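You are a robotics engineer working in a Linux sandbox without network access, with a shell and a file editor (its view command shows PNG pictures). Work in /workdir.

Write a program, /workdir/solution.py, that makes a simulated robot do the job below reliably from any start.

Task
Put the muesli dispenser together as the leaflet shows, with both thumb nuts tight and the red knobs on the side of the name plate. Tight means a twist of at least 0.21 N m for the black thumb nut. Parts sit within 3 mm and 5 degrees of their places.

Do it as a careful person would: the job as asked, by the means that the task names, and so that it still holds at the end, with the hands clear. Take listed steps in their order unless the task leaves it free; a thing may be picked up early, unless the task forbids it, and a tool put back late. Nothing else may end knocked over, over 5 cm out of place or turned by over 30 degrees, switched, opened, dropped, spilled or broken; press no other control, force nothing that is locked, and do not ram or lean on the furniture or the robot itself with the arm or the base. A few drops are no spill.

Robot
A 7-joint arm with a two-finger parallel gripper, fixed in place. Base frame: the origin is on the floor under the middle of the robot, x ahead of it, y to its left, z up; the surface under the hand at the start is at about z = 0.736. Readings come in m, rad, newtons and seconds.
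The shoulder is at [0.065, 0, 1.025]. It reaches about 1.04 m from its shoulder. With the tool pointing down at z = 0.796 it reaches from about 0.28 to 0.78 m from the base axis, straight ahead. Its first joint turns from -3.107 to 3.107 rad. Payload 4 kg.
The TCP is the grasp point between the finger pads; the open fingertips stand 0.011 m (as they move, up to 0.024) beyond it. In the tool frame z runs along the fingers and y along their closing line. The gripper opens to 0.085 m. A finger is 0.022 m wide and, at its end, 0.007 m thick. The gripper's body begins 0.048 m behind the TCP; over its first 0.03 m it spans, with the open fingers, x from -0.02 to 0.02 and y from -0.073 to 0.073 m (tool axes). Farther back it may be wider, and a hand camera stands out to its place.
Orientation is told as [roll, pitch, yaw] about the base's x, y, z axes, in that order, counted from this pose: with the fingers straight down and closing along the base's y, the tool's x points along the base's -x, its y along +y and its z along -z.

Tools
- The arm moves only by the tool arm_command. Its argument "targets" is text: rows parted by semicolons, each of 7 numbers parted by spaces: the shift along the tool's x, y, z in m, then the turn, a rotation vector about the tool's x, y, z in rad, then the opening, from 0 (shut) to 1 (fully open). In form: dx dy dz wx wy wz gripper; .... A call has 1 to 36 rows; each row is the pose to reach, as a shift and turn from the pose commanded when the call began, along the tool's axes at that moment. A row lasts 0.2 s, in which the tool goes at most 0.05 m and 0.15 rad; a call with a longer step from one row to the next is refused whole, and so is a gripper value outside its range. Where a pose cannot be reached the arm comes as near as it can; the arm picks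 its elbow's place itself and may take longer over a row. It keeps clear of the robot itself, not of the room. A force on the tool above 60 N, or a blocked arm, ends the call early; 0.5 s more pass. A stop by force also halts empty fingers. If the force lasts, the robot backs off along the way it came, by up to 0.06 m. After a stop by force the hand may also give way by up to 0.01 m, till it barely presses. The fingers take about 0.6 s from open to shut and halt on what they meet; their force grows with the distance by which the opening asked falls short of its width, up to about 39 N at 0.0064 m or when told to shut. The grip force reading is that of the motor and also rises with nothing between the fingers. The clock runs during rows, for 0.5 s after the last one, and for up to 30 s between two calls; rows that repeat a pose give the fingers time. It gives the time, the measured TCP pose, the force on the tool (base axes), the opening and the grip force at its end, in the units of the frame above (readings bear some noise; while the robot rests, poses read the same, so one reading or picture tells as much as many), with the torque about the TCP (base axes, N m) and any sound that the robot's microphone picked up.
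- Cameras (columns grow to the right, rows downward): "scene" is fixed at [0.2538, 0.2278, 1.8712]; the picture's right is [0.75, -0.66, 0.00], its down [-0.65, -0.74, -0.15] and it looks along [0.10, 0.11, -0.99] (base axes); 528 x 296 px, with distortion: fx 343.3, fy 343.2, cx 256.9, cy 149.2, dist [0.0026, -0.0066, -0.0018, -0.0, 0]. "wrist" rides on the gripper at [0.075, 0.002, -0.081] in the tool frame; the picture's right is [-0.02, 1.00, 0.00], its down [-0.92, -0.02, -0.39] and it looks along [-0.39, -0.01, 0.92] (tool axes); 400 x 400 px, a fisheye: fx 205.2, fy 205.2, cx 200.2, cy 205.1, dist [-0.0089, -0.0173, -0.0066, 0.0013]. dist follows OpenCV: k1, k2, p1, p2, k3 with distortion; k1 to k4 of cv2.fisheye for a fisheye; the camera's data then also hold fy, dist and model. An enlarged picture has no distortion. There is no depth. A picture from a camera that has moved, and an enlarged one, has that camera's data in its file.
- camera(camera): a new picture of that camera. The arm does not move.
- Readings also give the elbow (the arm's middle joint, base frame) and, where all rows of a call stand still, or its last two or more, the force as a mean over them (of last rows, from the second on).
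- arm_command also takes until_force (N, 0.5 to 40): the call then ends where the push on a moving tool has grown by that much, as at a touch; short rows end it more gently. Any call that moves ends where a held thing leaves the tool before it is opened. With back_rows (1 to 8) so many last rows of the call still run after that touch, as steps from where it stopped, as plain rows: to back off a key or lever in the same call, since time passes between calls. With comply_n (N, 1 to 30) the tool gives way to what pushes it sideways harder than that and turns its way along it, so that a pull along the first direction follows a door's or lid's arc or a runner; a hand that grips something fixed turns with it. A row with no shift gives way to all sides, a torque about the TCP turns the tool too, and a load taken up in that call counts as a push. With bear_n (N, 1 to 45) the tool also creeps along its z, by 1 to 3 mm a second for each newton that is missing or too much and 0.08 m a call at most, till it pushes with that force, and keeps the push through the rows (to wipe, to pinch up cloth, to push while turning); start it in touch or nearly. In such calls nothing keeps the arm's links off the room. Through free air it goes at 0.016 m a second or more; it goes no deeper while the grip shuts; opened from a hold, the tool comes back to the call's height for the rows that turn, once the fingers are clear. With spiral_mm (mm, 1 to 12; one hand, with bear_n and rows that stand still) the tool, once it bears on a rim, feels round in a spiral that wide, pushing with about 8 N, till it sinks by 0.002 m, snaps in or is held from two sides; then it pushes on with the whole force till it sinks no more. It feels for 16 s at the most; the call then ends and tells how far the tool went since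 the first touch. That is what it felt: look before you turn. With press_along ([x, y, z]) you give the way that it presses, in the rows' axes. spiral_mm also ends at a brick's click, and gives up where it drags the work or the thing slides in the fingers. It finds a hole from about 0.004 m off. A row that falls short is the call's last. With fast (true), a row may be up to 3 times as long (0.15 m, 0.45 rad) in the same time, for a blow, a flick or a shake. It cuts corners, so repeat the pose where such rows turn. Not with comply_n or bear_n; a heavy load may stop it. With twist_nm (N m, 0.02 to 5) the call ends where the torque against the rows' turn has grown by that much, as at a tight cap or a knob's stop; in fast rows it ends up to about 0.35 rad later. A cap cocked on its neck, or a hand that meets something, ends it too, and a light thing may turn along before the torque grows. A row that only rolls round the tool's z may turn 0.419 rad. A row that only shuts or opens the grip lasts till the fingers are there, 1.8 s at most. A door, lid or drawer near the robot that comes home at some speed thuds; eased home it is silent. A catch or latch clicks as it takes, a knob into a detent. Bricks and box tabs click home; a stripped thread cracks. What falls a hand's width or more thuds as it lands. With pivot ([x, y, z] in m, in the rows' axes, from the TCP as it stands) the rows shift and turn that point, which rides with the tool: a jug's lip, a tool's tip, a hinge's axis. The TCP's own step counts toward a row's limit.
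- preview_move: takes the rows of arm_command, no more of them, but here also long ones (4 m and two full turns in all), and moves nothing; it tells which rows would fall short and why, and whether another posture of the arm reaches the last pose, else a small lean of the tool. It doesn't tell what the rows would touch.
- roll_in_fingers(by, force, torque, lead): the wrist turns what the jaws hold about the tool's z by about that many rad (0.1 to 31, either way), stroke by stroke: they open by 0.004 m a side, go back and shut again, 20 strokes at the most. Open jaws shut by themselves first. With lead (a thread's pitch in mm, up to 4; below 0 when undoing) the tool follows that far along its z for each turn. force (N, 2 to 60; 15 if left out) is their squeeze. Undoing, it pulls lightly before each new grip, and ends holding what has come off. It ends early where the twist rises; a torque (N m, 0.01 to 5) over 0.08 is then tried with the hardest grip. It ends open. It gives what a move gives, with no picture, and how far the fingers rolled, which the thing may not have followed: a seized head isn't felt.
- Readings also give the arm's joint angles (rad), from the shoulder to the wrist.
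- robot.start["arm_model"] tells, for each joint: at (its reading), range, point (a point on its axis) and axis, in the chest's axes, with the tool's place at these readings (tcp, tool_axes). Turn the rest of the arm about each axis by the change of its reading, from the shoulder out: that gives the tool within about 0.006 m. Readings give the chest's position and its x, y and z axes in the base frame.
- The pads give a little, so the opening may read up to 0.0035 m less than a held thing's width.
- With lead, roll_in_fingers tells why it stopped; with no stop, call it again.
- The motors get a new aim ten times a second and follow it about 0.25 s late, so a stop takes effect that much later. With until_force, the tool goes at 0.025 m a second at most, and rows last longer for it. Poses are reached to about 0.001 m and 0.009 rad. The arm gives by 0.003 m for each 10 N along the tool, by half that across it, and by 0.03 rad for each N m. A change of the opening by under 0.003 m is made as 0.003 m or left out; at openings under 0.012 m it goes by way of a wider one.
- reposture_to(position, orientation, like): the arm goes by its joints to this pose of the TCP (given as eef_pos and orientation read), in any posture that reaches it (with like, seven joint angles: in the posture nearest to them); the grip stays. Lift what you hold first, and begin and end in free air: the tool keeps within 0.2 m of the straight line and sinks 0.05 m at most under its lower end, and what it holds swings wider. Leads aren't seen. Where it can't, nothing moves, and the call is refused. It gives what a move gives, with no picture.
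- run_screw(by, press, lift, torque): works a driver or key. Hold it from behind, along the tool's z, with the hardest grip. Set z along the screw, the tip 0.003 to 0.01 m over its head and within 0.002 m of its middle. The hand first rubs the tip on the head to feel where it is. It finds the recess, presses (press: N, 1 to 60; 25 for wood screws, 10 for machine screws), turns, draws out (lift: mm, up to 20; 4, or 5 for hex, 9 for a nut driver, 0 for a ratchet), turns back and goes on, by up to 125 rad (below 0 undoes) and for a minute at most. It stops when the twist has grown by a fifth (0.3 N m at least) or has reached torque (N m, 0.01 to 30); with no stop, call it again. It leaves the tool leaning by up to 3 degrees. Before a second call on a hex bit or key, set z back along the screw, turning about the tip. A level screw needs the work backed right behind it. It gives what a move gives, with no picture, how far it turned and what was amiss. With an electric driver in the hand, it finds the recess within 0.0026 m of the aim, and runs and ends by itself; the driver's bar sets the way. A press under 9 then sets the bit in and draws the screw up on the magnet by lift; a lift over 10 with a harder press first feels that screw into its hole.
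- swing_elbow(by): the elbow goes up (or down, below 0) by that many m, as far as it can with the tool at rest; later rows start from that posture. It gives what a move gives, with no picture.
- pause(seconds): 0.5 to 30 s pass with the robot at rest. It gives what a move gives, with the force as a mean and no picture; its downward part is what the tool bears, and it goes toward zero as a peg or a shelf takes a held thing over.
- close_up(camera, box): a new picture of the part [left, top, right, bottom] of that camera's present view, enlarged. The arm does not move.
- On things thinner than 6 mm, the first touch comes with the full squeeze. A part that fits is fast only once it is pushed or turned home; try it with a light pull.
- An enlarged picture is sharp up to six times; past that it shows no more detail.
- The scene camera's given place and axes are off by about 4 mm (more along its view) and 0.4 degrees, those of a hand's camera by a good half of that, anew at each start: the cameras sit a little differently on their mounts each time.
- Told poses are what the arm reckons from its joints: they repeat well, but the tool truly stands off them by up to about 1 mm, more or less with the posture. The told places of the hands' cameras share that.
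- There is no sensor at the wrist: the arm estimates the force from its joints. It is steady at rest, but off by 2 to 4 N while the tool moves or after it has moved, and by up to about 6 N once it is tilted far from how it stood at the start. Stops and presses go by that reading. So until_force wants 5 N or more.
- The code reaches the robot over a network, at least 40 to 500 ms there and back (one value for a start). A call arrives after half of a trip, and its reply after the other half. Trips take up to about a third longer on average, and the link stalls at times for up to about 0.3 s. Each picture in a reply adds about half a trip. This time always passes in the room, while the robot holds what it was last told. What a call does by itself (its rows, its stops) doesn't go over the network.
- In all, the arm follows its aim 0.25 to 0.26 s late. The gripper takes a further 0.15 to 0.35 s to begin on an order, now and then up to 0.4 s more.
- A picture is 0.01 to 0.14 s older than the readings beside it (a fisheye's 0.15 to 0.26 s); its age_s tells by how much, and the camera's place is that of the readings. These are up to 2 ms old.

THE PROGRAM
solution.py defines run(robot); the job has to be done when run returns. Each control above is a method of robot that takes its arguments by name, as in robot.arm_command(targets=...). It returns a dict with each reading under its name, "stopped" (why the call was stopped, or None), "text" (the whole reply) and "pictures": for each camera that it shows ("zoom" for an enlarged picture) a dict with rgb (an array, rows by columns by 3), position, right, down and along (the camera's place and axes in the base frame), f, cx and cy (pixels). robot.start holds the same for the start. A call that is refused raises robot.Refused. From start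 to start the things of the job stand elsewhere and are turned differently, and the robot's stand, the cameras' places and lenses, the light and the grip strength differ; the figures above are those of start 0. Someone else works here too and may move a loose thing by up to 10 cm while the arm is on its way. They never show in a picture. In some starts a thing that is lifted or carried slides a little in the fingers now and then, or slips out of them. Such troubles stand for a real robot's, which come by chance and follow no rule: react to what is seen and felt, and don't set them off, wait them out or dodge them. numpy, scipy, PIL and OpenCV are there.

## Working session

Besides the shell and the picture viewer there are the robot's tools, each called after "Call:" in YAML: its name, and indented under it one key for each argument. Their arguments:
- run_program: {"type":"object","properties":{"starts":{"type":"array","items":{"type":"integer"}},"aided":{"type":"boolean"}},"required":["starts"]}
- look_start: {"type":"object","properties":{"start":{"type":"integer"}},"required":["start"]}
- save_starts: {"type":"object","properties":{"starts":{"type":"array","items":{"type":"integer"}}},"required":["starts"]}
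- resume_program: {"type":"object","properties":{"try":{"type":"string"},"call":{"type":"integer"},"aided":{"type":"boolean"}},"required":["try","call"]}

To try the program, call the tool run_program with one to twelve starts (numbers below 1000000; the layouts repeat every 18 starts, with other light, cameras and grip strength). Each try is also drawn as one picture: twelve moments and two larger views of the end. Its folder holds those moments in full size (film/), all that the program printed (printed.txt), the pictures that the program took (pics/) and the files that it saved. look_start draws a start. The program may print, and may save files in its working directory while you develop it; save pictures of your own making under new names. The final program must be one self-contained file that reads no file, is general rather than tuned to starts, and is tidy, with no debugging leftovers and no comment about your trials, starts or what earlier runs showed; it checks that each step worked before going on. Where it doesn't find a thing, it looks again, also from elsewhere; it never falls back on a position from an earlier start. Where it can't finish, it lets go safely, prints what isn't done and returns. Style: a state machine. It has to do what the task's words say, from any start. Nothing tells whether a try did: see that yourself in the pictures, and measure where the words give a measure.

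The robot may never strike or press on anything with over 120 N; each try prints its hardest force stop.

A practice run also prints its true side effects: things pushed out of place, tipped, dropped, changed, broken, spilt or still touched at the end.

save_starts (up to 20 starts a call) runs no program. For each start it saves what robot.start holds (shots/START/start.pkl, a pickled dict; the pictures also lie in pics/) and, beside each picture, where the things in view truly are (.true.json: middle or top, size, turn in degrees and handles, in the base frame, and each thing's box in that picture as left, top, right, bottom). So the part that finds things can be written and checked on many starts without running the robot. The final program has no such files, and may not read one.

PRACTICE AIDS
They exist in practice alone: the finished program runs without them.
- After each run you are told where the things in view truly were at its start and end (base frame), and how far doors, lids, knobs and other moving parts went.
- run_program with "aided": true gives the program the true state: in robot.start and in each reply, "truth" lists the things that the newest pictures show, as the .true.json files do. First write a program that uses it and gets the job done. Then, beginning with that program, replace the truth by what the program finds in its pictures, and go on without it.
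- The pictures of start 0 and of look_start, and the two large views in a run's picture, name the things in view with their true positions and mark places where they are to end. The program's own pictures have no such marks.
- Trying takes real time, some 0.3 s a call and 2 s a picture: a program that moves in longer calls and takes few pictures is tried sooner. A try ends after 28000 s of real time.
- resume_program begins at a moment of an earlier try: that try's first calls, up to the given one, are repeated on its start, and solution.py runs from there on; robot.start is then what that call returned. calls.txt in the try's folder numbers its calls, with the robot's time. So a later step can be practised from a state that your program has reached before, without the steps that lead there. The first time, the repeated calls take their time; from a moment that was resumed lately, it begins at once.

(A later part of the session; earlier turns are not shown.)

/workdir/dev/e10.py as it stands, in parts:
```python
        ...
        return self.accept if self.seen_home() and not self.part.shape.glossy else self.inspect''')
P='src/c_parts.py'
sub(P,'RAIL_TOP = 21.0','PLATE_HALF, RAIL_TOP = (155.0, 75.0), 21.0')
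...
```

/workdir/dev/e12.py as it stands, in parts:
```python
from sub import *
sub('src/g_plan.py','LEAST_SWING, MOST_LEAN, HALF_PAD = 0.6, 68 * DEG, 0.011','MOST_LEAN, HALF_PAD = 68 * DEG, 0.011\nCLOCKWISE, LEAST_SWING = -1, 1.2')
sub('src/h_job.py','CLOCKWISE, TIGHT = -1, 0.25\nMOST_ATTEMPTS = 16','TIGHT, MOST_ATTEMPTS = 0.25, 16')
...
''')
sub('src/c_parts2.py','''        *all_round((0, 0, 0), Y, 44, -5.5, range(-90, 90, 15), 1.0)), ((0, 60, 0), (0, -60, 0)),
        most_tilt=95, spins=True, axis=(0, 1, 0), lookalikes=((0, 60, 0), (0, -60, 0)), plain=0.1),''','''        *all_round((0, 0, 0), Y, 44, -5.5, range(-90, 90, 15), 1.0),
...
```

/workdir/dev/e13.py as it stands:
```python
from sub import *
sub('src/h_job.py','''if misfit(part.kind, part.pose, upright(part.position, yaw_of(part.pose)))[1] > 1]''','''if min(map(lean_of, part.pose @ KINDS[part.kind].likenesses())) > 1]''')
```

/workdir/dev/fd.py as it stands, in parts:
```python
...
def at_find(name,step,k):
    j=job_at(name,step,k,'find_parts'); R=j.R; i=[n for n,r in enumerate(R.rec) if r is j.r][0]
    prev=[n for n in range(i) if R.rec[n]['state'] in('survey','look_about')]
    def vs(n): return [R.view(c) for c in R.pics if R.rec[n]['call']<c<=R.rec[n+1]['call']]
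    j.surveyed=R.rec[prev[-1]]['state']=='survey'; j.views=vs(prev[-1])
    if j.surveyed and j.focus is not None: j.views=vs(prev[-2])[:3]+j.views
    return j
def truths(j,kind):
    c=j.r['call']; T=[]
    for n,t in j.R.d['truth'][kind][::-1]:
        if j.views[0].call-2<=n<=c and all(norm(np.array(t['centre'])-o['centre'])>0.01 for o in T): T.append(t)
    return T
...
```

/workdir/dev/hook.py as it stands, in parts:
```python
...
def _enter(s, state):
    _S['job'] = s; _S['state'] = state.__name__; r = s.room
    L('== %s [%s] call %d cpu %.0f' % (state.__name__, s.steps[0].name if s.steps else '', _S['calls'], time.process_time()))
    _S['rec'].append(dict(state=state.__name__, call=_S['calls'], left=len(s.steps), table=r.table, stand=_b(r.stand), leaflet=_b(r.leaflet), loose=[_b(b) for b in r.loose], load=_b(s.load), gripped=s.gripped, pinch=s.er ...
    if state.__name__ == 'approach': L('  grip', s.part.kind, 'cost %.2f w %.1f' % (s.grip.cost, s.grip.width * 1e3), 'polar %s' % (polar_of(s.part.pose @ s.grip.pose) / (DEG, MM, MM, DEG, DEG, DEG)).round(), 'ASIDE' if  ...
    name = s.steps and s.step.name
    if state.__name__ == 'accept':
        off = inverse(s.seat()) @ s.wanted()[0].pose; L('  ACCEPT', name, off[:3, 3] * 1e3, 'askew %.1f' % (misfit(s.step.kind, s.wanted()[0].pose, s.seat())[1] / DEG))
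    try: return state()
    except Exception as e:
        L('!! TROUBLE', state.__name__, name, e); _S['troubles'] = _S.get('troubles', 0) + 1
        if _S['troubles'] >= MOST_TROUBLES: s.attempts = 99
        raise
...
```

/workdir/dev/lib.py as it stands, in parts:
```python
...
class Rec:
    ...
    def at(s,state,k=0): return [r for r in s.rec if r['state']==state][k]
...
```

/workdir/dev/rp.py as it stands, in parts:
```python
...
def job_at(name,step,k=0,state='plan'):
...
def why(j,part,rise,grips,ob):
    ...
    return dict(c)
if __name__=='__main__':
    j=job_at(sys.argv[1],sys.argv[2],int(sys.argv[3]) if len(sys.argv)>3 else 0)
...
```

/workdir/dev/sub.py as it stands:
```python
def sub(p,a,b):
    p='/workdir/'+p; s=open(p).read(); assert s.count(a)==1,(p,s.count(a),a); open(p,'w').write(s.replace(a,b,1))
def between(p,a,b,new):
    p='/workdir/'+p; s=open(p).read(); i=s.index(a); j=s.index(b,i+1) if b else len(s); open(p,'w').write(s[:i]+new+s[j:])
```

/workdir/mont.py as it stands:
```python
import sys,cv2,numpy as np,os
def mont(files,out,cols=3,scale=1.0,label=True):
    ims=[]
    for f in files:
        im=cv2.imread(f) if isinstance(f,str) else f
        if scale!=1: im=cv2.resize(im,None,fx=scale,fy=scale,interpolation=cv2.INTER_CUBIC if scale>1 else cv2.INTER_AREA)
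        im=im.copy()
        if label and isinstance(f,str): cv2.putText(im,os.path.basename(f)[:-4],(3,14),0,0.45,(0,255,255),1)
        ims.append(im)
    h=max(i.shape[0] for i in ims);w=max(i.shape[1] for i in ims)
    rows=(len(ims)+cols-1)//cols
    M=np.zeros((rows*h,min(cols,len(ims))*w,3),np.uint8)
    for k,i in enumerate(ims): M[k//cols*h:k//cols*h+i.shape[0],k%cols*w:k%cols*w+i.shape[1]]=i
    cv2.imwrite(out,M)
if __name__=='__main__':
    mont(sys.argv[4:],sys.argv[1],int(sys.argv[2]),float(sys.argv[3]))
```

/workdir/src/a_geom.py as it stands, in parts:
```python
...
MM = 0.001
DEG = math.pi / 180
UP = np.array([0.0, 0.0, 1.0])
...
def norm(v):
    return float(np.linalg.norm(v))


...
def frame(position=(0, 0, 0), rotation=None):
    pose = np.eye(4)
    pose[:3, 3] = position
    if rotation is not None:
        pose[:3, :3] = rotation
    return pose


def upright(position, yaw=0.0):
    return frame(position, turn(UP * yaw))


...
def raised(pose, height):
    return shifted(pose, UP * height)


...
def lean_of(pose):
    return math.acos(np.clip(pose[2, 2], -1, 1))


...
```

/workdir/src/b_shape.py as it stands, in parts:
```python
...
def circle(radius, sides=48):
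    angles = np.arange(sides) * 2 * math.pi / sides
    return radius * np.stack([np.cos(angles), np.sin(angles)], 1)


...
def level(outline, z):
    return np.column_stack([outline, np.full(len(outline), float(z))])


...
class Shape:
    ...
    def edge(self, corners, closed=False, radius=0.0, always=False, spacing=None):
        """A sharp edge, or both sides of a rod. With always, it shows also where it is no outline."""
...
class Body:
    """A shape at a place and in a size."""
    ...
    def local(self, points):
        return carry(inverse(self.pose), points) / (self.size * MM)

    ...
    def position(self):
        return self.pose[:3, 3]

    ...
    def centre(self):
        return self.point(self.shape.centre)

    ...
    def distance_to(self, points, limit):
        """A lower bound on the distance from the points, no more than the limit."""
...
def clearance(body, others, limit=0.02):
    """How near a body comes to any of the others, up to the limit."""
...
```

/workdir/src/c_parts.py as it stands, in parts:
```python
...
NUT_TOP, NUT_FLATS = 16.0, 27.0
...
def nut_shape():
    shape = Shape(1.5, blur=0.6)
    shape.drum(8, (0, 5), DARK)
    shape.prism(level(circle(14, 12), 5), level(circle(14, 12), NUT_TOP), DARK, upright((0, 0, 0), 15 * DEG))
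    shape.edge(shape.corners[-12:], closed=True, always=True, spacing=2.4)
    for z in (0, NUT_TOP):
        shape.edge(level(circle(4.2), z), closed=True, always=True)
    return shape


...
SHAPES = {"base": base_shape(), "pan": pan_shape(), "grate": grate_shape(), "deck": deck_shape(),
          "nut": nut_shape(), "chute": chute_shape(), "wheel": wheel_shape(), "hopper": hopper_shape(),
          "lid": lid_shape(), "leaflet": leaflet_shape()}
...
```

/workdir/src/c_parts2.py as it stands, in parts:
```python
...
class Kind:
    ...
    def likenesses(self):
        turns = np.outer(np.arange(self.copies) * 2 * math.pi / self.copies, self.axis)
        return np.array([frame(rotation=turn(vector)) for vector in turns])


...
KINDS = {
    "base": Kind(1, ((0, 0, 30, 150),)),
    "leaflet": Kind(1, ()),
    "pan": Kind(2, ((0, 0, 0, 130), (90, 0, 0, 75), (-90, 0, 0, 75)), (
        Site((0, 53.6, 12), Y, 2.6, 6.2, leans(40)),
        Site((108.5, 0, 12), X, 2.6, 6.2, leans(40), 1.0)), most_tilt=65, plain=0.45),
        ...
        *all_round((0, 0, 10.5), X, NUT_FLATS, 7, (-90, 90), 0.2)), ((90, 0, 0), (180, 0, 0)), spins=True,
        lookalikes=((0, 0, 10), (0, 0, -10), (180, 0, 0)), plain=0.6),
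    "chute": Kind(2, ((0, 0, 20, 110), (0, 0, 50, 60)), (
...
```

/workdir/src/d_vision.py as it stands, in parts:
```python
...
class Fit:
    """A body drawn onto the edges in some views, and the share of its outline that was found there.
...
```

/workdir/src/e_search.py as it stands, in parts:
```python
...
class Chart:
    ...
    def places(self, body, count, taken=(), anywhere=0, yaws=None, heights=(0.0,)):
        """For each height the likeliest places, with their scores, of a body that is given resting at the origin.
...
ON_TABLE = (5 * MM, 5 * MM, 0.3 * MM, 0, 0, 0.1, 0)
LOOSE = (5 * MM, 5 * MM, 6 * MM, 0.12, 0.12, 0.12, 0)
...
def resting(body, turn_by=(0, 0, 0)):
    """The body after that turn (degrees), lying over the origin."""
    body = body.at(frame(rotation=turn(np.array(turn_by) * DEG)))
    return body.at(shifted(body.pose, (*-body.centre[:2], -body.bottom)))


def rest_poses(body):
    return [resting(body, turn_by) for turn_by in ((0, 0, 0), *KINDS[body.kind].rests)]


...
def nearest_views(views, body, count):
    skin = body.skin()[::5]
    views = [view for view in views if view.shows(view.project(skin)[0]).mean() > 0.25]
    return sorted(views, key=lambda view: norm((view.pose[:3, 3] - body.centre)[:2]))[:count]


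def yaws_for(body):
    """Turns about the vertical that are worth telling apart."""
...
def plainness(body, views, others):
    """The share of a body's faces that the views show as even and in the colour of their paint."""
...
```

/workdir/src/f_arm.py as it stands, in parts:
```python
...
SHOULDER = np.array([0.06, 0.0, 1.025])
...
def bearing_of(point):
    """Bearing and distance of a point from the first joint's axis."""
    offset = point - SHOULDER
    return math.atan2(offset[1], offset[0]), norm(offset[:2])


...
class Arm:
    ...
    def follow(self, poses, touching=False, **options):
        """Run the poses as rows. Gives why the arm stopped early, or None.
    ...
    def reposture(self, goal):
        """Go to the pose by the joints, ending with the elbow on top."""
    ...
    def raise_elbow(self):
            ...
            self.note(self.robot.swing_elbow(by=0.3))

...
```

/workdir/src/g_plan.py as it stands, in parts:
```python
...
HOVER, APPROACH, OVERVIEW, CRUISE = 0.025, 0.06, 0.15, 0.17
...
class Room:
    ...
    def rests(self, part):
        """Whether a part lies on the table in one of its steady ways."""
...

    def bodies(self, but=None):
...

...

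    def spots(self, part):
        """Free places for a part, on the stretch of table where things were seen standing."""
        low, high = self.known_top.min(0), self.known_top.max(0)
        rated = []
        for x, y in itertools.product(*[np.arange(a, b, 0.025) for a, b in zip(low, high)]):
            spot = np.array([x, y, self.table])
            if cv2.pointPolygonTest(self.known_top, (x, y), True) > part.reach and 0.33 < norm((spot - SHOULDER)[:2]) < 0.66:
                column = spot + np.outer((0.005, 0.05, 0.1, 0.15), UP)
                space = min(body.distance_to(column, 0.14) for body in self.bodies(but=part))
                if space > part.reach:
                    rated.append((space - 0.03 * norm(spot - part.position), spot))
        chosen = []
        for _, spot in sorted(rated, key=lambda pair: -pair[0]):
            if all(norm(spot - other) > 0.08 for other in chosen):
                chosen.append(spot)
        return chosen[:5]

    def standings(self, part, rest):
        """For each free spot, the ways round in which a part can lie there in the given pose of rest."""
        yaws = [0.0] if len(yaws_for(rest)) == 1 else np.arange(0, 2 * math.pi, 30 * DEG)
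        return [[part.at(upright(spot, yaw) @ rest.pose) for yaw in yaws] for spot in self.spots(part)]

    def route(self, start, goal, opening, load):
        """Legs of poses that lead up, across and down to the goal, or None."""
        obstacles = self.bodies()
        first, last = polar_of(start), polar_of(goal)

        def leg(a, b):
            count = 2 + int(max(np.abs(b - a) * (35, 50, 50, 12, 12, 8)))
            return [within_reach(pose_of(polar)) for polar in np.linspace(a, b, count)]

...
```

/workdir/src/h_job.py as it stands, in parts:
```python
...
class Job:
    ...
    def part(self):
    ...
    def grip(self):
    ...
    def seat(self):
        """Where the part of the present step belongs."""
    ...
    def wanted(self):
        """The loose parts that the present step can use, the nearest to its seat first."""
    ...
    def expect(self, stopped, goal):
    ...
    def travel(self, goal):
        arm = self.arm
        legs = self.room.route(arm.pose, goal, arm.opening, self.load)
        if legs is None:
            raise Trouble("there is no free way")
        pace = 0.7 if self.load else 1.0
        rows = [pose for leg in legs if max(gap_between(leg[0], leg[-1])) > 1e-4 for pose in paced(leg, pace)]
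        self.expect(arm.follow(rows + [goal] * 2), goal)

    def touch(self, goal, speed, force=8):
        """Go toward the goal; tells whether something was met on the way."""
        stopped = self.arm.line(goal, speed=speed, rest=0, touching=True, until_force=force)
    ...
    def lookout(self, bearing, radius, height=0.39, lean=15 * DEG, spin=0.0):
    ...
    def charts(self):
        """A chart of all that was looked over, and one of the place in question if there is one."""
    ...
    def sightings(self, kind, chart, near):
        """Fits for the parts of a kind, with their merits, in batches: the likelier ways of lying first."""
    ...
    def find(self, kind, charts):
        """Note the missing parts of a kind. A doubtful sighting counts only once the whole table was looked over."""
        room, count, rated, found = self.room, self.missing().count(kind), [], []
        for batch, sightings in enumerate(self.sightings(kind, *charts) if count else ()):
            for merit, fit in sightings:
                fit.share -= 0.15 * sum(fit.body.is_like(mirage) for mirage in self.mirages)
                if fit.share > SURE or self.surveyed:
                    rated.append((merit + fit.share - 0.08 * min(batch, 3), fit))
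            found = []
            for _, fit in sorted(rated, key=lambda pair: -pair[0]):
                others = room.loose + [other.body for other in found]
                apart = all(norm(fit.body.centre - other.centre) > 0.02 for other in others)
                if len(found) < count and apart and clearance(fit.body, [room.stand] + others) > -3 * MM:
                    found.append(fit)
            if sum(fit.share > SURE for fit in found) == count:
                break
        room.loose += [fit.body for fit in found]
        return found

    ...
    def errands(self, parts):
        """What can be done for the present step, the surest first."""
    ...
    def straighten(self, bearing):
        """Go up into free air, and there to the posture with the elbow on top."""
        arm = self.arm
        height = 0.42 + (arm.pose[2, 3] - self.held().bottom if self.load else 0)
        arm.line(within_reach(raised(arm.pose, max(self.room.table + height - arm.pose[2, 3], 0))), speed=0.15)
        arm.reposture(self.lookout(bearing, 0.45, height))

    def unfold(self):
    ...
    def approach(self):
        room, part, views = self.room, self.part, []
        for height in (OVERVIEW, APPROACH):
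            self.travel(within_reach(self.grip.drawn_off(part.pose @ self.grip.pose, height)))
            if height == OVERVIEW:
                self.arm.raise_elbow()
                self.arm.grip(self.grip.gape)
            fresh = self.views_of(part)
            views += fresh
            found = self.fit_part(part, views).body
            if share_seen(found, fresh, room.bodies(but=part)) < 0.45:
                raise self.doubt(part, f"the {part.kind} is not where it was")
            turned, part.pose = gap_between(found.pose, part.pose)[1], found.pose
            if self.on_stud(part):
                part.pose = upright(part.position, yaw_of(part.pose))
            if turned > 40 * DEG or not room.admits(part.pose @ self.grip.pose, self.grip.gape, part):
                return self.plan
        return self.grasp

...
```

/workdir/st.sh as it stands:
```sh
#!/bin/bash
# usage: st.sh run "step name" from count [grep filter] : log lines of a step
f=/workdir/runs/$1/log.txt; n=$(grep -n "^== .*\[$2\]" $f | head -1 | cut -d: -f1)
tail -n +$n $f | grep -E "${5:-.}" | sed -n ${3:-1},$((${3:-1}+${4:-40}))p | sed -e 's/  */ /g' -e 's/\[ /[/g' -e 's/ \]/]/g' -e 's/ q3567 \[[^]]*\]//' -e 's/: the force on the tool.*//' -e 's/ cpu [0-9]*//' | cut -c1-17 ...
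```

View /workdir/tmp/m.png

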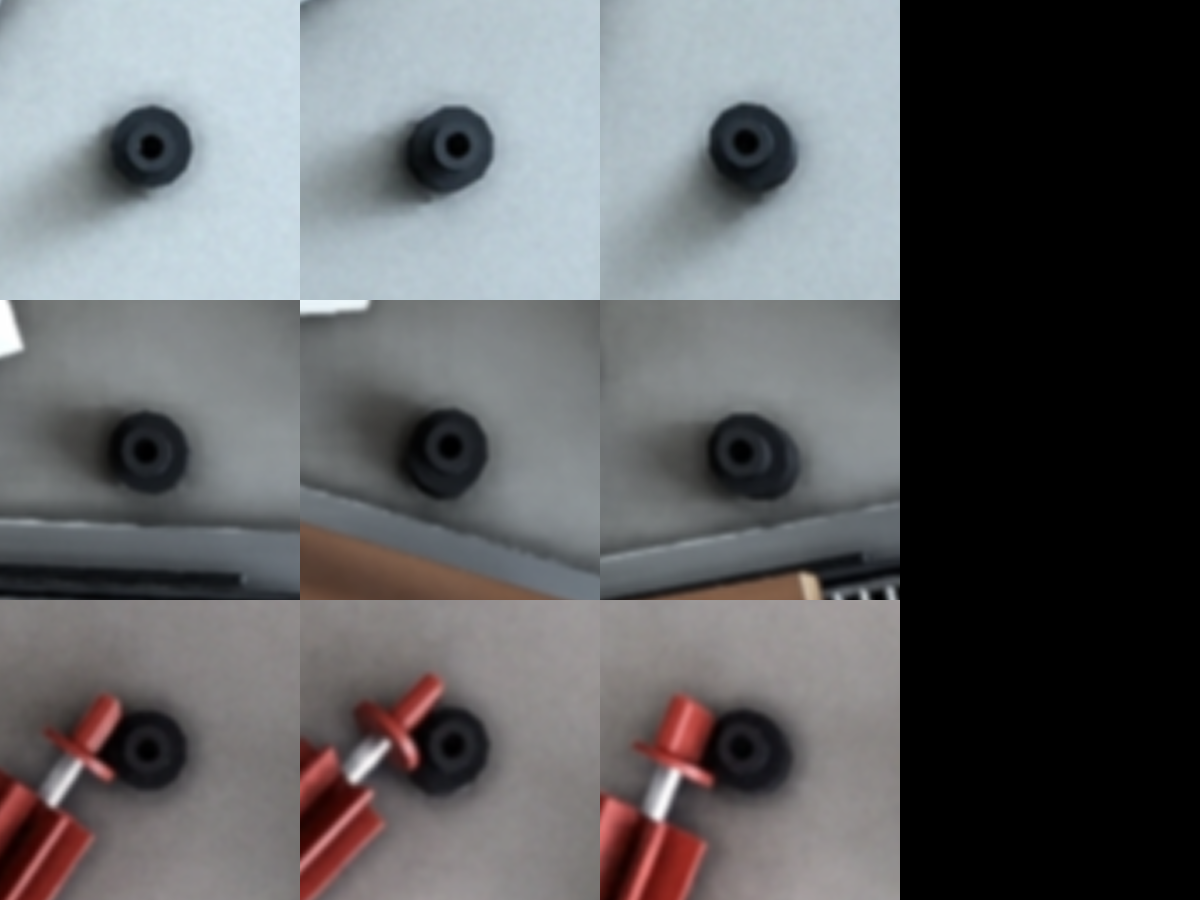

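```bash
cd /workdir/dev && cat > fd2.py <<'E'
from fd import *
import lib
for a in sys.argv[1:]:
    name,step,k=a.split(':')[:3]; j=at_find(name,step,int(k)); kind=j.step.kind
    known=[b for b in j.room.loose if b.kind==kind]
    T=[t for t in truths(j,kind) if all(norm(b.centre-t['centre'])>0.02 for b in known) and not (t['tilt']<2 and t['centre'][2]>j.room.table+0.11)]
    p=np.array(eval(a.split(':')[3]) if a.count(':')>2 else T[0]['centre']); print(a,p,T and T[0]['tilt'])
    def bf(places, views, others, freedom=ON_TABLE, most=7):
        gap, widest = (8 * MM, 8 * MM) if freedom == LOOSE else (math.inf, 5 * MM)
        n=0
        for i,(s,b) in enumerate(sorted(places,key=lambda p:-p[0])):
            if norm(b.centre-p)<0.015 and n<3:
                n+=1; ch=nearest_views(views,b,4); f=Fit(b,ch,others,frame(b.centre),freedom,widest,2*MM)
                print('  rank',i,'score %.2f clear %.0f lean %.0f share %.2f plain %.2f err %.0f'%(s,1e3*clearance(b,others),lean_of(f.body.pose)/DEG,f.share,plainness(f.body,ch,others),1e3*norm(f.body.centre-p)),len(ch),'L' if freedom==LOOSE else '')
        return []
    lib.best_fits=bf; list(j.sightings(kind,*j.charts()))
E
python3 fd2.py "019_start145:left nut:0" "019_start146:right nut:0" "019_start147:right nut:0" "019_start144:left nut:0"  "019_start147:left nut:0"
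```

```text
019_start145:left nut:0 [0.621 0.071 0.755] 180
  rank 0 score 0.52 clear 20 lean 0 share 0.86 plain 0.53 err 2 3 
  rank 1 score 0.26 clear 20 lean 0 share 0.48 plain 0.12 err 9 3 
  rank 2 score 0.17 clear 20 lean 0 share 0.32 plain 0.15 err 11 3 
  rank 0 score 0.51 clear 20 lean 180 share 0.96 plain 0.57 err 2 3 
  rank 7 score 0.27 clear 20 lean 180 share 0.53 plain 0.12 err 9 3 
  rank 9 score 0.14 clear 20 lean 180 share 0.32 plain 0.17 err 11 3 
  rank 0 score 0.51 clear 20 lean 179 share 0.97 plain 0.56 err 2 3 L
  rank 5 score 0.47 clear 20 lean 2 share 0.93 plain 0.56 err 6 3 L
  rank 60 score 0.27 clear 20 lean 179 share 0.53 plain 0.14 err 10 3 L
  rank 0 score 0.54 clear 20 lean 15 share 0.89 plain 0.58 err 5 3 L
  rank 2 score 0.52 clear 20 lean 138 share 0.92 plain 0.51 err 2 3 L
  rank 3 score 0.52 clear 20 lean 39 share 0.82 plain 0.62 err 5 3 L
019_start146:right nut:0 [ 0.654 -0.026  0.75 ] 180
  rank 0 score 0.49 clear 10 lean 0 share 0.77 plain 0.42 err 2 3 
  rank 2 score 0.25 clear 11 lean 0 share 0.39 plain 0.28 err 11 3 
  rank 4 score 0.21 clear 1 lean 0 share 0.39 plain 0.28 err 12 3 
  rank 0 score 0.50 clear 10 lean 180 share 0.92 plain 0.52 err 2 3 
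  rank 7 score 0.25 clear 11 lean 180 share 0.39 plain 0.26 err 12 3 
  rank 0 score 0.49 clear 10 lean 177 share 0.92 plain 0.51 err 2 3 L
  rank 6 score 0.46 clear 8 lean 3 share 0.89 plain 0.50 err 6 3 L
  rank 121 score 0.23 clear 11 lean 178 share 0.44 plain 0.25 err 14 3 L
  rank 0 score 0.50 clear 10 lean 14 share 0.89 plain 0.51 err 6 3 L
  rank 3 score 0.48 clear 9 lean 170 share 0.90 plain 0.49 err 3 3 L
  rank 5 score 0.47 clear 8 lean 40 share 0.75 plain 0.42 err 2 3 L
019_start147:right nut:0 [0.566 0.483 0.756] 180
  rank 0 score 0.55 clear 20 lean 0 share 0.81 plain 0.34 err 2 3 
  rank 0 score 0.54 clear 20 lean 180 share 0.89 plain 0.41 err 2 3 
  rank 11 score 0.20 clear 20 lean 180 share 0.37 plain 0.19 err 11 3 
  rank 1 score 0.53 clear 20 lean 177 share 0.89 plain 0.40 err 2 3 L
  rank 5 score 0.51 clear 20 lean 3 share 0.87 plain 0.37 err 5 3 L
  rank 2 score 0.53 clear 20 lean 44 share 0.78 plain 0.38 err 5 3 L
  rank 5 score 0.51 clear 20 lean 137 share 0.84 plain 0.36 err 3 3 L
  rank 7 score 0.51 clear 20 lean 19 share 0.79 plain 0.31 err 3 3 L
019_start144:left nut:0 [0.462 0.174 0.744] 0
  rank 0 score 0.42 clear 20 lean 0 share 0.85 plain 0.96 err 1 3 
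  rank 2 score 0.17 clear 20 lean 0 share 0.38 plain 0.39 err 11 3 
  rank 0 score 0.38 clear 20 lean 180 share 0.79 plain 0.86 err 1 3 
  rank 9 score 0.17 clear 20 lean 180 share 0.35 plain 0.40 err 11 3 
  rank 15 score 0.39 clear 20 lean 4 share 0.86 plain 0.96 err 1 3 L
  rank 17 score 0.38 clear 20 lean 175 share 0.83 plain 0.91 err 6 3 L
  rank 0 score 0.45 clear 20 lean 15 share 0.88 plain 0.95 err 2 3 L
  rank 1 score 0.44 clear 20 lean 166 share 0.82 plain 0.88 err 6 3 L
  rank 4 score 0.42 clear 20 lean 34 share 0.80 plain 0.89 err 4 3 L
019_start147:left nut:0 [0.762 0.305 0.756] 0
  rank 0 score 0.34 clear 2 lean 0 share 0.71 plain 0.96 err 1 3 
  rank 1 score 0.18 clear 5 lean 0 share 0.27 plain 0.57 err 9 3 
  rank 3 score 0.18 clear -4 lean 0 share 0.31 plain 0.32 err 11 3 
  rank 0 score 0.34 clear -1 lean 90 share 0.33 plain 0.36 err 11 3 
  rank 1 score 0.33 clear -0 lean 180 share 0.63 plain 0.87 err 2 3 
  rank 2 score 0.31 clear 0 lean 90 share 0.42 plain 0.49 err 10 3 
  rank 15 score 0.34 clear 6 lean 2 share 0.72 plain 0.96 err 2 3 L
  rank 39 score 0.31 clear 4 lean 174 share 0.68 plain 0.90 err 4 3 L
  rank 6 score 0.40 clear 1 lean 159 share 0.64 plain 0.91 err 5 3 L
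  rank 8 score 0.40 clear 2 lean 22 share 0.69 plain 0.91 err 6 3 L
  rank 10 score 0.38 clear 4 lean 39 share 0.63 plain 0.83 err 4 3 L
```

```bash
cd /workdir/dev && cat > e14.py <<'E'
from sub import *
sub('src/c_parts.py','''    for z in (0, NUT_TOP):
        shape.edge(level(circle(4.2), z), closed=True, always=True)
''','''    for radius, z in ((7.9, 0), (4.2, 0), (4.2, NUT_TOP)):
        shape.edge(level(circle(radius), z), closed=True, always=True)
''')
E
python3 e14.py; python3 fd2.py "019_start145:left nut:0" "019_start146:right nut:0" "019_start147:right nut:0" "019_start144:left nut:0" | grep -E "start|rank 0" | grep -v L$; cd ..; ./st.sh 019_start144 "right nut" 1 70 "TROUBLE|NEWPLACE.* 7[0-9][0-9]\.\]|found|SKIP|DROP|grip .*ASIDE|ACCEPT" | sed -e 's/!! TROUBLE//' -e 's/## //' | grep -v "test drop"
```

```text
019_start145:left nut:0 [0.621 0.071 0.755] 180
  rank 0 score 0.52 clear 20 lean 0 share 0.86 plain 0.53 err 2 3 
  rank 0 score 0.53 clear 20 lean 180 share 0.96 plain 0.58 err 2 3 
019_start146:right nut:0 [ 0.654 -0.026  0.75 ] 180
  rank 0 score 0.49 clear 10 lean 0 share 0.77 plain 0.42 err 2 3 
  rank 0 score 0.52 clear 10 lean 180 share 0.91 plain 0.57 err 2 3 
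019_start147:right nut:0 [0.566 0.483 0.756] 180
  rank 0 score 0.55 clear 20 lean 0 share 0.81 plain 0.34 err 2 3 
  rank 0 score 0.55 clear 20 lean 180 share 0.89 plain 0.55 err 2 3 
019_start144:left nut:0 [0.462 0.174 0.744] 0
  rank 0 score 0.42 clear 20 lean 0 share 0.85 plain 0.96 err 1 3 
  rank 0 score 0.36 clear 20 lean 180 share 0.65 plain 0.43 err 1 3 
DROP right nut share 0.85 height 173 at [515.1 431.2 918.8]
 find_parts right nut not in sight: nut
 find_parts right nut not in sight: nut
 REFUSED reposture_to it found no way there; nothing moved
 found nut [407. 715. 749.9] lean 90 share 0.63
 REFUSED reposture_to it found no way there; nothing moved
 plan right nut there is no way to take the right nut
 REFUSED reposture_to it found no way there; nothing moved
 found nut [-69.1 228.6 744.4] lean 0 share 0.46
 REFUSED reposture_to it found no way there; nothing moved
 approach right nut the arm fell short
 REFUSED reposture_to it found no way there; nothing moved
 find_parts right nut not in sight: nut
SKIP right nut
 REFUSED reposture_to it found no way there; nothing moved
 ACCEPT left chute [-0.3 0.2 -0.1] askew 0.3
DROP right chute share 0.26 height 162 at [682.4 58.1 942.9]
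 found chute [683.3 58.5 781.2] lean 0 share 0.75
 ACCEPT right chute [-0.1 0.5 -0.1] askew 0.3
DROP left wheel share 0.28 height 170 at [479.5 170.5 924.6]
 found wheel [320.3 250.9 754.4] lean 0 share 0.88
 grip wheel cost 1.00 w 43.8 polar [40. 371. 774. 22. 39. -29.] ASIDE
 ACCEPT left wheel [-0.6 -0.5 -0.5] askew 0.4
 grip wheel cost 1.00 w 43.8 polar [90. 683. 782. 0. -0. 105.] ASIDE
 ACCEPT right wheel [-0.6 -0.1 -0.5] askew 0.2
DROP left hopper share 0.64 height 219 at [306.4 589.8 1023.4]
 found hopper [137.4 897.8 786.6] lean 90 share 0.88
 ACCEPT left hopper [-0.9 0.5 -0.2] askew 0.2
 grip hopper cost 0.30 w 3.0 polar [90. 903. 836. -43. -52. 71.] ASIDE
 REFUSED reposture_to it found no way there; nothing moved
DROP right hopper share 0.99 height 240 at [481.8 385.4 1043.9]
 found hopper [472.1 392.2 932.] lean 0 share 0.54
 approach right hopper the hopper is not where it was
 found hopper [198.5 888.1 786.6] lean 90 share 0.88
 REFUSED reposture_to it found no way there; nothing moved
 grip hopper cost 0.00 w 3.0 polar [84. 829. 771. -51. -39. -86.] ASIDE
 bring right hopper the arm fell short
 ACCEPT right hopper [0.8 -0.3 -0.1] askew 0.1
 check left lid the left lid is not seen in its place
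 found lid [426.2 580.7 754.4] lean 180 share 0.82
 check left lid the left lid is not seen in its place
 found lid [412. 588.1 754.4] lean 180 share 0.75
 found lid [632.1 439.9 756.6] lean 164 share 0.90
 plan left lid there is no way to take the left lid
 found lid [638.4 432.1 754.4] lean 0 share 0.73
 check left lid the left lid is not seen in its place
 found lid [530.1 450.4 769.2] lean 133 share 0.91
 plan left lid there is no way to take the left lid
SKIP left lid
 plan right lid there is no way to take the right lid
 found lid [411.9 588.2 754.4] lean 180 share 0.83
 plan right lid there is no way to take the right lid
 found lid [413.2 589.7 757.2] lean 149 share 0.75
 plan right lid there is no way to take the right lid
 found lid [404.8 587.6 757.2] lean 149 share 0.74
 plan right lid there is no way to take the right lid
 found lid [415.6 582. 757.2] lean 149 share 0.74
 plan right lid there is no way to take the right lid
SKIP right lid
```

```bash
cd /workdir && for s in 144 145; do n=$(grep -n REFUSED runs/019_start$s/log.txt | head -1 | cut -d: -f1); head -$n runs/019_start$s/log.txt | grep -E "^   c|^== (surv|look)" | tail -40 | sed -e 's/  */ /g' -e 's/\[ /[/g' -e 's/ \]/]/g' -e 's/ F \[.*q3567//' -e 's/ t[0-9]* arm_//' -e 's/\.[0-9] \(-\?[0-9]*\)\.[0-9] \([0-9]*\)\.[0-9]*\] \[/ \1 \2] [/' | awk 'NR%2==0' | tr '\n' ';'; echo; done; grep -c REFUSED runs/01[89]*/log.txt | grep -v :0
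```

```text
 c466 [143 758 914] [0.1 0.6 1.2 -1.3] ; c472 10 [143 759 764] [0.1 0.6 1. -1.5] ; c474 [143 759 824] [0.1 0.6 1.1 -1.5] ; c478 [514 422 940] [-0.7 0.2 0.8 0.5] EXTRA {'heard': 'thud'}; c480 [514 422 940] [-0.7 0.2 0.8 0.5] ;== look_about [right nut] call 481 cpu 194; c484 [509 426 1125] [-0.5 0.4 1.5 -0.2] ;== survey [right nut] call 487 cpu 200; c491 [220 577 1126] [-0.7 0.4 1.5 -0.2] ; c497 [577 304 1126] [-0.5 0.3 1.4 -0.2] ; c503 [643. -140.8 1126.6] [-0.3 0.2 1.4 -0.1] ; c508 [377 144 1126] [-0.6 0.1 1.5 -0.1] ; c512 [44 348 1126] [-1.1 0.2 1.6 -0.2] ;== survey [right nut] call 514 cpu 210; c518 [148.9 594. 1126.2] [-0.9 0.6 1.5 -0.3] ; c524 [534 363 1126] [-0.8 0.5 1.5 -0.3] ; c530 [656 -68 1127] [-0.7 0.4 1.5 -0.2] ; c535 [358.3 182. 1126.9] [-1. 0.2 1.6 -0.2] ; c539 [2 344 1127] [-1.3 0.3 1.6 -0.3] ; c542 [2 344 1157] [-1.3 0.3 1.7 -0.3] ;
 c383 [-73 253 831] [-0.7 0.5 1.5 -0.1] ;== look_about [right nut] call 386 cpu 79; c389 [-137. 368.1 1135.4] [-1.5 0.4 1.3 -0.4] ;== survey [right nut] call 392 cpu 81; c396 [357 520 1134] [-1.7 1.2 1.8 -0.5] ; c402 [637 167 1136] [-1.7 1.2 1.8 -0.5] ; c408 [591 -280 1136] [-1.6 1.2 1.8 -0.5] ; c413 [403 62 1136] [-1.8 0.6 1.8 -0.7] ; c417 [131.6 343. 1136.1] [-1.7 0.5 1.7 -0.6] ; c420 t794 repo [152 440 1165] [-0.1 0. 1.4 -0.] ; c422 [-155 418 923] [-1.1 -0.6 -0.3 1.1] ;== look_about [right nut] call 425 cpu 87; c428 [-168 431 1136] [-1.1 0.4 1.4 -0.3] ;== survey [right nut] call 431 cpu 89; c435 [223 577 1135] [-1.5 1. 1.7 -0.5] ; c441 [578 301 1135] [-1.4 1. 1.7 -0.5] ; c447 [641 -142 1136] [-1.4 1. 1.7 -0.5] ; c452 [379. 143.9 1135.7] [-1.7 0.6 1.8 -0.6] ; c456 [45 348 1135] [-1.6 0.5 1.7 -0.5] ; c459 [46 348 1165] [-1.6 0.5 1.8 -0.5] ;
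runs/018_start138/log.txt:7
runs/019_start144/log.txt:8
runs/019_start145/log.txt:1
runs/019_start150/log.txt:1
```

```bash
cd /workdir && F="TROUBLE|NEWPLACE|found|SKIP|DROP|grip |ACCEPT"; c() { ./st.sh 019_start$1 "$2" 1 $3 "$F" | sed -e 's/!! TROUBLE//' -e 's/## //' -e 's/ call [0-9]*//' | grep -v "test drop" | cut -c1-100; echo; }; c 148 grate 9; c 148 "right chute" 8; c 147 "right chute" 5; c 152 "right lid" 9; c 153 "left lid" 12; c 153 "right lid" 12
```

```text
 grip grate cost 0.00 w 2.8 polar [-75. 666. 783. 41. -18. 66.] 
NEWPLACE grate [405. -391. 934.] yaw -98.0 tilt 2
DROP grate share 0.54 height 170 at [404.9 -391. 931.4]
 found grate [336.1 -348.9 771.6] lean 2 share 0.86
 plan grate there is no way to take the grate
 found grate [340.4 -326.5 770.6] lean 1 share 0.74
 plan grate there is no way to take the grate
 found grate [338.5 -335.1 771.6] lean 1 share 0.75
 plan grate there is no way to take the grate

 grip chute cost 0.00 w 54.9 polar [-33. 638. 828. 0. -0. 81.] 
 bring right chute stopped in row 13: the held thing left the tool; the commanded pose is now the me
NEWPLACE chute [622. -315. 773.] yaw 93.0 tilt 90
 found chute [468. -188.3 893.7] lean 1 share 0.90
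 plan right chute there is no way to take the right chute
 found chute [468.1 -187.9 894.2] lean 1 share 0.79
 plan right chute there is no way to take the right chute
 find_parts right chute not in sight: chute
 find_parts right chute not in sight: chute

 plan right chute there is no way to take the right chute
 found chute [757.2 185.6 776.3] lean 90 share 0.73
 plan right chute there is no way to take the right chute
 found chute [633.8 298.1 897.8] lean 4 share 0.74
 plan right chute there is no way to take the right chute
 found chute [631. 297.8 898.6] lean 1 share 0.77

 grip lid cost 0.00 w 22.1 polar [55. 561. 780. 0. 0. 5.] 
NEWPLACE lid [465. 165. 1091.] yaw -82.0 tilt 0
DROP right lid share 0.80 height 334 at [464.4 164.9 1090.2]
NEWPLACE lid [452. 152. 764.] yaw -87.0 tilt 10
 found lid [453.8 153.9 748.9] lean 170 share 0.83
 plan right lid there is no way to take the right lid
 found lid [451.5 152. 763.9] lean 10 share 0.90
 grip lid cost 0.00 w 22.1 polar [21. 416. 787. 4. -9. -142.] 
NEWPLACE lid [555. 189. 1094.] yaw 42.0 tilt 1

 grip lid cost 0.00 w 23.5 polar [-8. 506. 782. 0. -0. 7.] 
NEWPLACE lid [512. 203. 1113.] yaw -50.0 tilt 0
DROP left lid share 0.94 height 355 at [511.7 203.6 1113.9]
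NEWPLACE lid [494. 214. 1081.] yaw -53.0 tilt 0
 found lid [762.3 177.6 883.8] lean 145 share 0.61
 plan left lid there is no way to take the left lid
 found lid [118.5 264.2 761.6] lean 149 share 0.50
 grip lid cost 0.00 w 23.5 polar [42. 570. 782. 0. 0. 17.] 
NEWPLACE lid [535. 214. 1113.] yaw -114.0 tilt 6
NEWPLACE wheel [516. 210. 905.] yaw -76.0 tilt 16
NEWPLACE hopper [555. 101. 997.] yaw 53.0 tilt 7
NEWPLACE chute [530. 214. 899.] yaw -73.0 tilt 12

 plan right lid there is no way to take the right lid
 found lid [132.2 104.2 758.8] lean 0 share 0.98
 grip lid cost 0.00 w 23.5 polar [56. 135. 785. -2. 25. 4.] 
NEWPLACE lid [327. 146. 1041.] yaw -128.0 tilt 5
DROP right lid share 0.59 height 279 at [327.1 146.5 1041.7]
NEWPLACE lid [174. 73. 157.] yaw -139.0 tilt 27
NEWPLACE lid [414. 237. 18.] yaw -85.0 tilt 0
 found lid [76.3 8.3 758.7] lean 180 share 0.57
 plan right lid there is no way to take the right lid
 find_parts right lid not in sight: lid
 found lid [119.7 264. 761.6] lean 149 share 0.37
 plan right lid there is no way to take the right lid
```

```bash
cd /workdir/dev && cat > e15.py <<'E'
from sub import *
sub('src/c_parts2.py','(180, 0, 0)), plain=0.6)','(180, 0, 0)), plain=0.45)')
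between('src/g_plan.py','    def spots(','    def route(','''    def spots(self, part):
        """The roomiest places for a part, on the stretch of table where things were seen standing."""
        low, high, least = self.known_top.min(0), self.known_top.max(0), min(part.reach, 0.055)
        rated = []
        for x, y in itertools.product(*[np.arange(a, b, 0.02) for a, b in zip(low, high)]):
            spot, inside = np.array([x, y, self.table]), cv2.pointPolygonTest(self.known_top, (x, y), True)
            if inside > 0.04 and 0.33 < norm((spot - SHOULDER)[:2]) < 0.68:
                column = spot + np.outer((0.005, 0.05, 0.1, 0.15), UP)
                space = min(body.distance_to(column, 0.14) for body in self.bodies(but=part))
                if space > least:
                    rated.append((min(space, inside + 0.05) - 0.03 * norm(spot - part.position), spot))
        chosen = []
        for _, spot in sorted(rated, key=lambda pair: -pair[0]):
            if all(norm(spot - other) > 0.08 for other in chosen):
                chosen.append(spot)
        return chosen[:5]

    def standings(self, part, rest):
        """For each free spot, the ways round in which a part can lie there in the given pose of rest."""
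        yaws = [0.0] if len(yaws_for(rest)) == 1 else np.arange(0, 2 * math.pi, 30 * DEG)
        for spot in self.spots(part):
            poses = [upright(spot, yaw) @ rest.pose for yaw in yaws]
            ways = [part.at(pose) for pose in poses if all(
                clearance(part.at(raised(pose, height)), self.bodies(but=part)) > 8 * MM for height in (0, 0.05, 0.12))]
            if ways:
                yield ways

''')
sub('src/h_job.py','''        self.expect(arm.follow(rows + [goal] * 2), goal)
''','''        self.expect(arm.follow(rows + [goal] * 2), goal)
        if not self.load and goal[2, 3] > self.room.table + OVERVIEW:
            arm.raise_elbow()
''')
sub('src/h_job.py','''                self.arm.raise_elbow()
                self.arm.grip(''','''                self.arm.grip(''')
sub('src/h_job.py','''        arm.reposture(self.lookout(bearing, 0.45, height))
''','''        if not any(arm.reposture(self.lookout(bearing + aside, 0.45, height)) for aside in (0, 0.5, -0.5)):
            arm.raise_elbow()
''')
sub('src/h_job.py','''        for batch, sightings in enumerate(''','''        built = [Body(kind, SHAPES[kind], room.stand.pose @ pose, room.stand.size)
                 for name, pose in self.built.items() if name.endswith(kind)]
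        for batch, sightings in enumerate(''')
sub('src/h_job.py','> 0.02 for other in others)','> 0.02 for other in others + built)')
E
python3 e15.py; python3 rp.py 019_start148 grate 1 | cut -c1-250 > ../tmp/a.txt & python3 rp.py 019_start147 "right chute" 1 | cut -c1-300; wait; cat ../tmp/a.txt; python3 fd.py "019_start148:right chute:0" "019_start147:right chute:0" "019_start144:right lid:0" "019_start152:right lid:0" | cut -c1-300
```

```text
seat (0.3137879182586981, 0.6103695923889858)
chute [0.757 0.186 0.776] r 0.721 lean 90 rests True {'reach': 24, 'strain': 8, 'base,hopper': 2, 'base': 6}
goal {'reach': 36, 'ok': 76, 'strain': 18, 'base': 2} [(0.0, array([  0.,  -0., -13.])), (0.0, array([  0.,  -0., -13.])), (0.0, array([ -2., -10., -14.])), (0.0, array([ -2., -10., -14.])), (0.0, array([  2.,  10., -13.])), (0.0, array([  2.,  10., -13.])), (0.0, array([ -5., -19., -14.])), (0.0, a
None 0.30074214935302734
seat (-0.5428364972434389, 0.4671246179830812)
grate [ 0.336 -0.349  0.772] r 0.445 lean 2 rests False {'reach': 8, 'ok': 57, 'strain': 18, 'base': 1}
goal {'reach': 8, 'strain': 20, 'chute': 5, 'base,chute': 7, 'base': 41, 'ok': 3} [(0.0, array([ 22., -33.,  34.])), (0.0, array([ 25., -37.,  34.])), (0.0, array([ 28., -42.,  34.]))]
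(array([-42., 395., 792.,  -1.,  -1.,  32.]), (array([ 0.262, -0.55 ,  0.745]), array([-63., 537., 783.,   0.,   0.,  33.]))) 1.396270513534546
019_start148:right chute:0 surv False true [([0.622, -0.315, 0.773], 90)] found [(array([ 0.368, -0.333,  0.871]), 90, 0.77)] t11
019_start147:right chute:0 surv False true [([0.757, 0.185, 0.776], 90)] found [(array([0.757, 0.186, 0.776]), 90, 0.88)] t2
019_start144:right lid:0 surv False true [([0.53, 0.451, 0.769], 133), ([0.411, 0.589, 0.754], 180)] found [(array([0.412, 0.588, 0.754]), 180, 0.98)] t1
019_start152:right lid:0 surv False true [([0.79, 0.09, 0.757], 0), ([0.452, 0.152, 0.764], 10)] found [(array([0.454, 0.154, 0.749]), 170, 0.83)] t5
```

View /workdir/tmp/m.png

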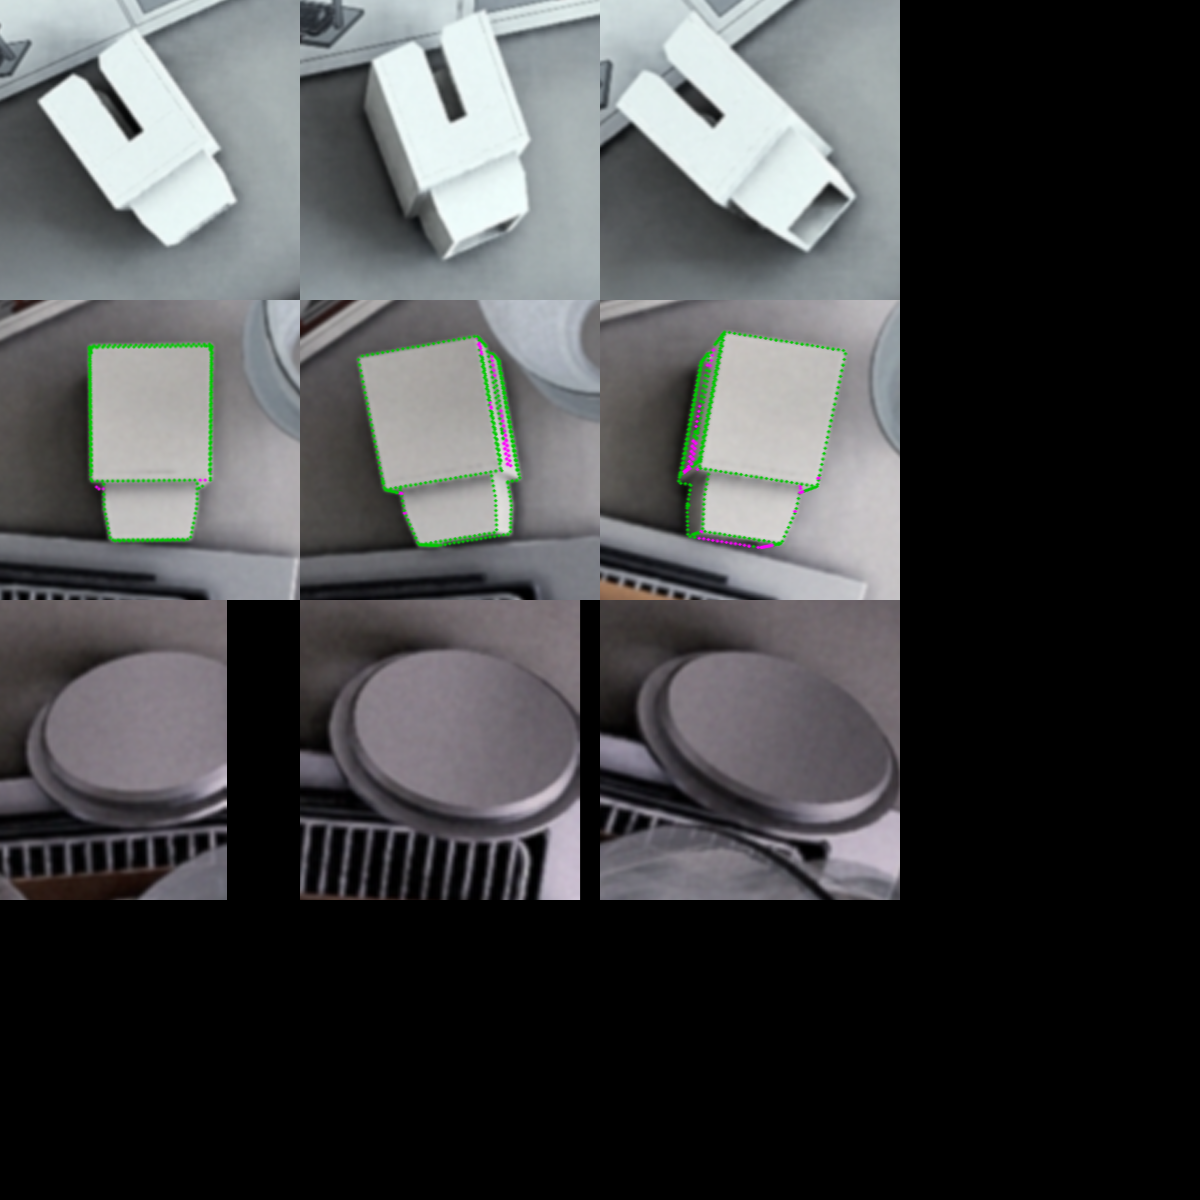

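```bash
cd /workdir/dev && cat > mc.py <<'E'
from rp import *
from collections import Counter
RUNS=['018_start%d'%n for n in (131,133,135,136,137,139,140,141,142,143)]+['016_start%d'%n for n in (108,109,110,111,112,114,116)]
def cases(kind,turns,per):
    rng=np.random.default_rng(1)
    for name in RUNS:
        step=kind if kind in('pan','grate','deck') else rng.choice(['left ','right '])+kind
        f='/workdir/tmp/job_%s_%s.pkl'%(name,step.replace(' ','_')); j=job_at(name,step); j.R=None
        part=j.wanted()[0]; a,b=part.position.copy(),j.seat()[:3,3]; ob=j.room.bodies(but=part)
        for _ in range(per):
            tb=turns[rng.integers(len(turns))]
            while True:
                p=a+(b-a)*max(rng.uniform(-0.4,1),0)+rng.normal(0,0.06,3); p[2]=j.room.table
                part.pose=upright(p,rng.uniform(0,6.3))@resting(part,tb).pose
                if clearance(part,ob)>0.5*MM and min(clearance(o,[part]) for o in ob)>0.5*MM: break
            yield name,step,tb,j,part
if __name__=='__main__':
  for kind in sys.argv[2:]:
    c=Counter(); t0=time.time(); bad=[]
    for name,step,tb,j,part in cases(kind,[(0,0,0),*KINDS[kind].rests[:3 if kind=='wheel' else 1 if kind=='lid' else 2]],int(sys.argv[1])):
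        e=next(filter(None,j.errands([part])),None)
        r='none' if not e else 'direct' if e.spot is None else 'room' if e.part is not part else 'up' if min(map(lean_of,e.spot@KINDS[kind].likenesses()))<0.1 else 'other'
        c[tb,r]+=1
        if not e: bad.append('   %s %s r %.2f %s'%(name[-3:],tb,bearing_of(part.centre)[1],why(j,part,APPROACH,j.grips[kind],j.room.bodies(but=part))))
    print(kind,' '.join('%s:%s=%d'%(''.join(str(k[0]).split()),k[1],v) for k,v in sorted(c.items())),'t%.0f'%(time.time()-t0)); print('\n'.join(b[:150].replace("'","") for b in bad[:7]),flush=True)
E
python3 fd2.py "019_start148:right chute:0" | head -4; timeout 550 python3 mc.py 3 chute wheel deck > ../tmp/a.txt & timeout 550 python3 mc.py 2 nut pan grate hopper; wait; cat ../tmp/a.txt
```

```text
019_start148:right chute:0 [ 0.622 -0.315  0.773] 90
nut (0,0,0):direct=9 (0,0,0):room=1 (90,0,0):other=8 (90,0,0):up=3 (180,0,0):none=2 (180,0,0):other=10 (180,0,0):room=1 t81
   131 (180, 0, 0) r 0.56 {base: 92, strain: 28, ok: 18, reach: 16, base,chute: 6, chute: 2, leaflet: 4, base,leaflet: 2}
   142 (180, 0, 0) r 0.52 {base: 44, reach: 8, lid: 24, ok: 20, strain: 28, base,lid: 44}
pan (0,0,0):direct=34 t12

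grate (0,0,0):direct=34 t18

hopper (0,0,0):direct=13 (62.4,0,0):none=1 (62.4,0,0):other=2 (62.4,0,0):up=7 (90,0,0):other=8 (90,0,0):up=3 t37
   108 (62.4, 0, 0) r 0.79 {reach: 868, base,leaflet: 12, table: 24, strain: 4, leaflet: 8}
chute (0,0,0):direct=15 (0,90,0):other=12 (0,90,0):up=5 (90,0,0):none=2 (90,0,0):other=11 (90,0,0):room=1 (90,0,0):up=5 t58
   140 (90, 0, 0) r 0.74 {reach: 48}
   116 (90, 0, 0) r 0.72 {reach: 48}
wheel (0,-60,0):other=3 (0,-60,0):up=8 (0,0,0):direct=7 (0,0,0):up=4 (0,60,0):other=4 (0,60,0):room=1 (0,60,0):up=11 (0,90,0):other=2 (0,90,0):up=11 t112

deck (0,0,0):direct=51 t8
```

```bash
cd /workdir/dev && cat > t.py <<'E'
from fd import *
j=at_find('019_start148','right chute',0); p=np.array([0.622,-0.315,0.773]); print(j.focus,[ (b.kind,b.centre) for b in j.room.bodies() if norm((b.centre-p)[:2])<0.2], j.room.leaflet.size, j.room.leaflet.local(p))
ch=j.charts()[1]; body=Body('chute',SHAPES['chute'],frame(),j.room.stand.size)
for taken in (j.room.bodies(),[]):
  print([(round(s,2),b.centre[:2]) for s,b in ch.places(rest_poses(body)[1],6,taken)])
print([t for n,t in j.R.d['truth']['leaflet']][-1])
E
python3 t.py | cut -c1-600
```

```text
[ 0.516 -0.322  0.957] [('base', array([ 0.46 , -0.241,  0.841])), ('leaflet', array([ 0.79 , -0.3  ,  0.889]))] 1.0032908833948666 [  34.8   -164.839   27.784]
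[(0.66, array([ 0.338, -0.345])), (0.66, array([ 0.341, -0.335])), (0.66, array([ 0.343, -0.322])), (0.66, array([ 0.346, -0.29 ])), (0.65, array([ 0.336, -0.36 ])), (0.65, array([ 0.333, -0.37 ]))]
[(0.66, array([ 0.338, -0.345])), (0.66, array([ 0.341, -0.335])), (0.66, array([ 0.343, -0.322])), (0.66, array([ 0.346, -0.29 ])), (0.65, array([ 0.336, -0.36 ])), (0.65, array([ 0.333, -0.37 ]))]
{'name': 'muesli dispenser leaflet', 'centre': [0.785, -0.299, 0.889], 'size': [0.452, 0.207, 0.286], 'yaw': -98.0, 'tilt': 0, 'foot_top_z': [0.746, 1.032]}
```

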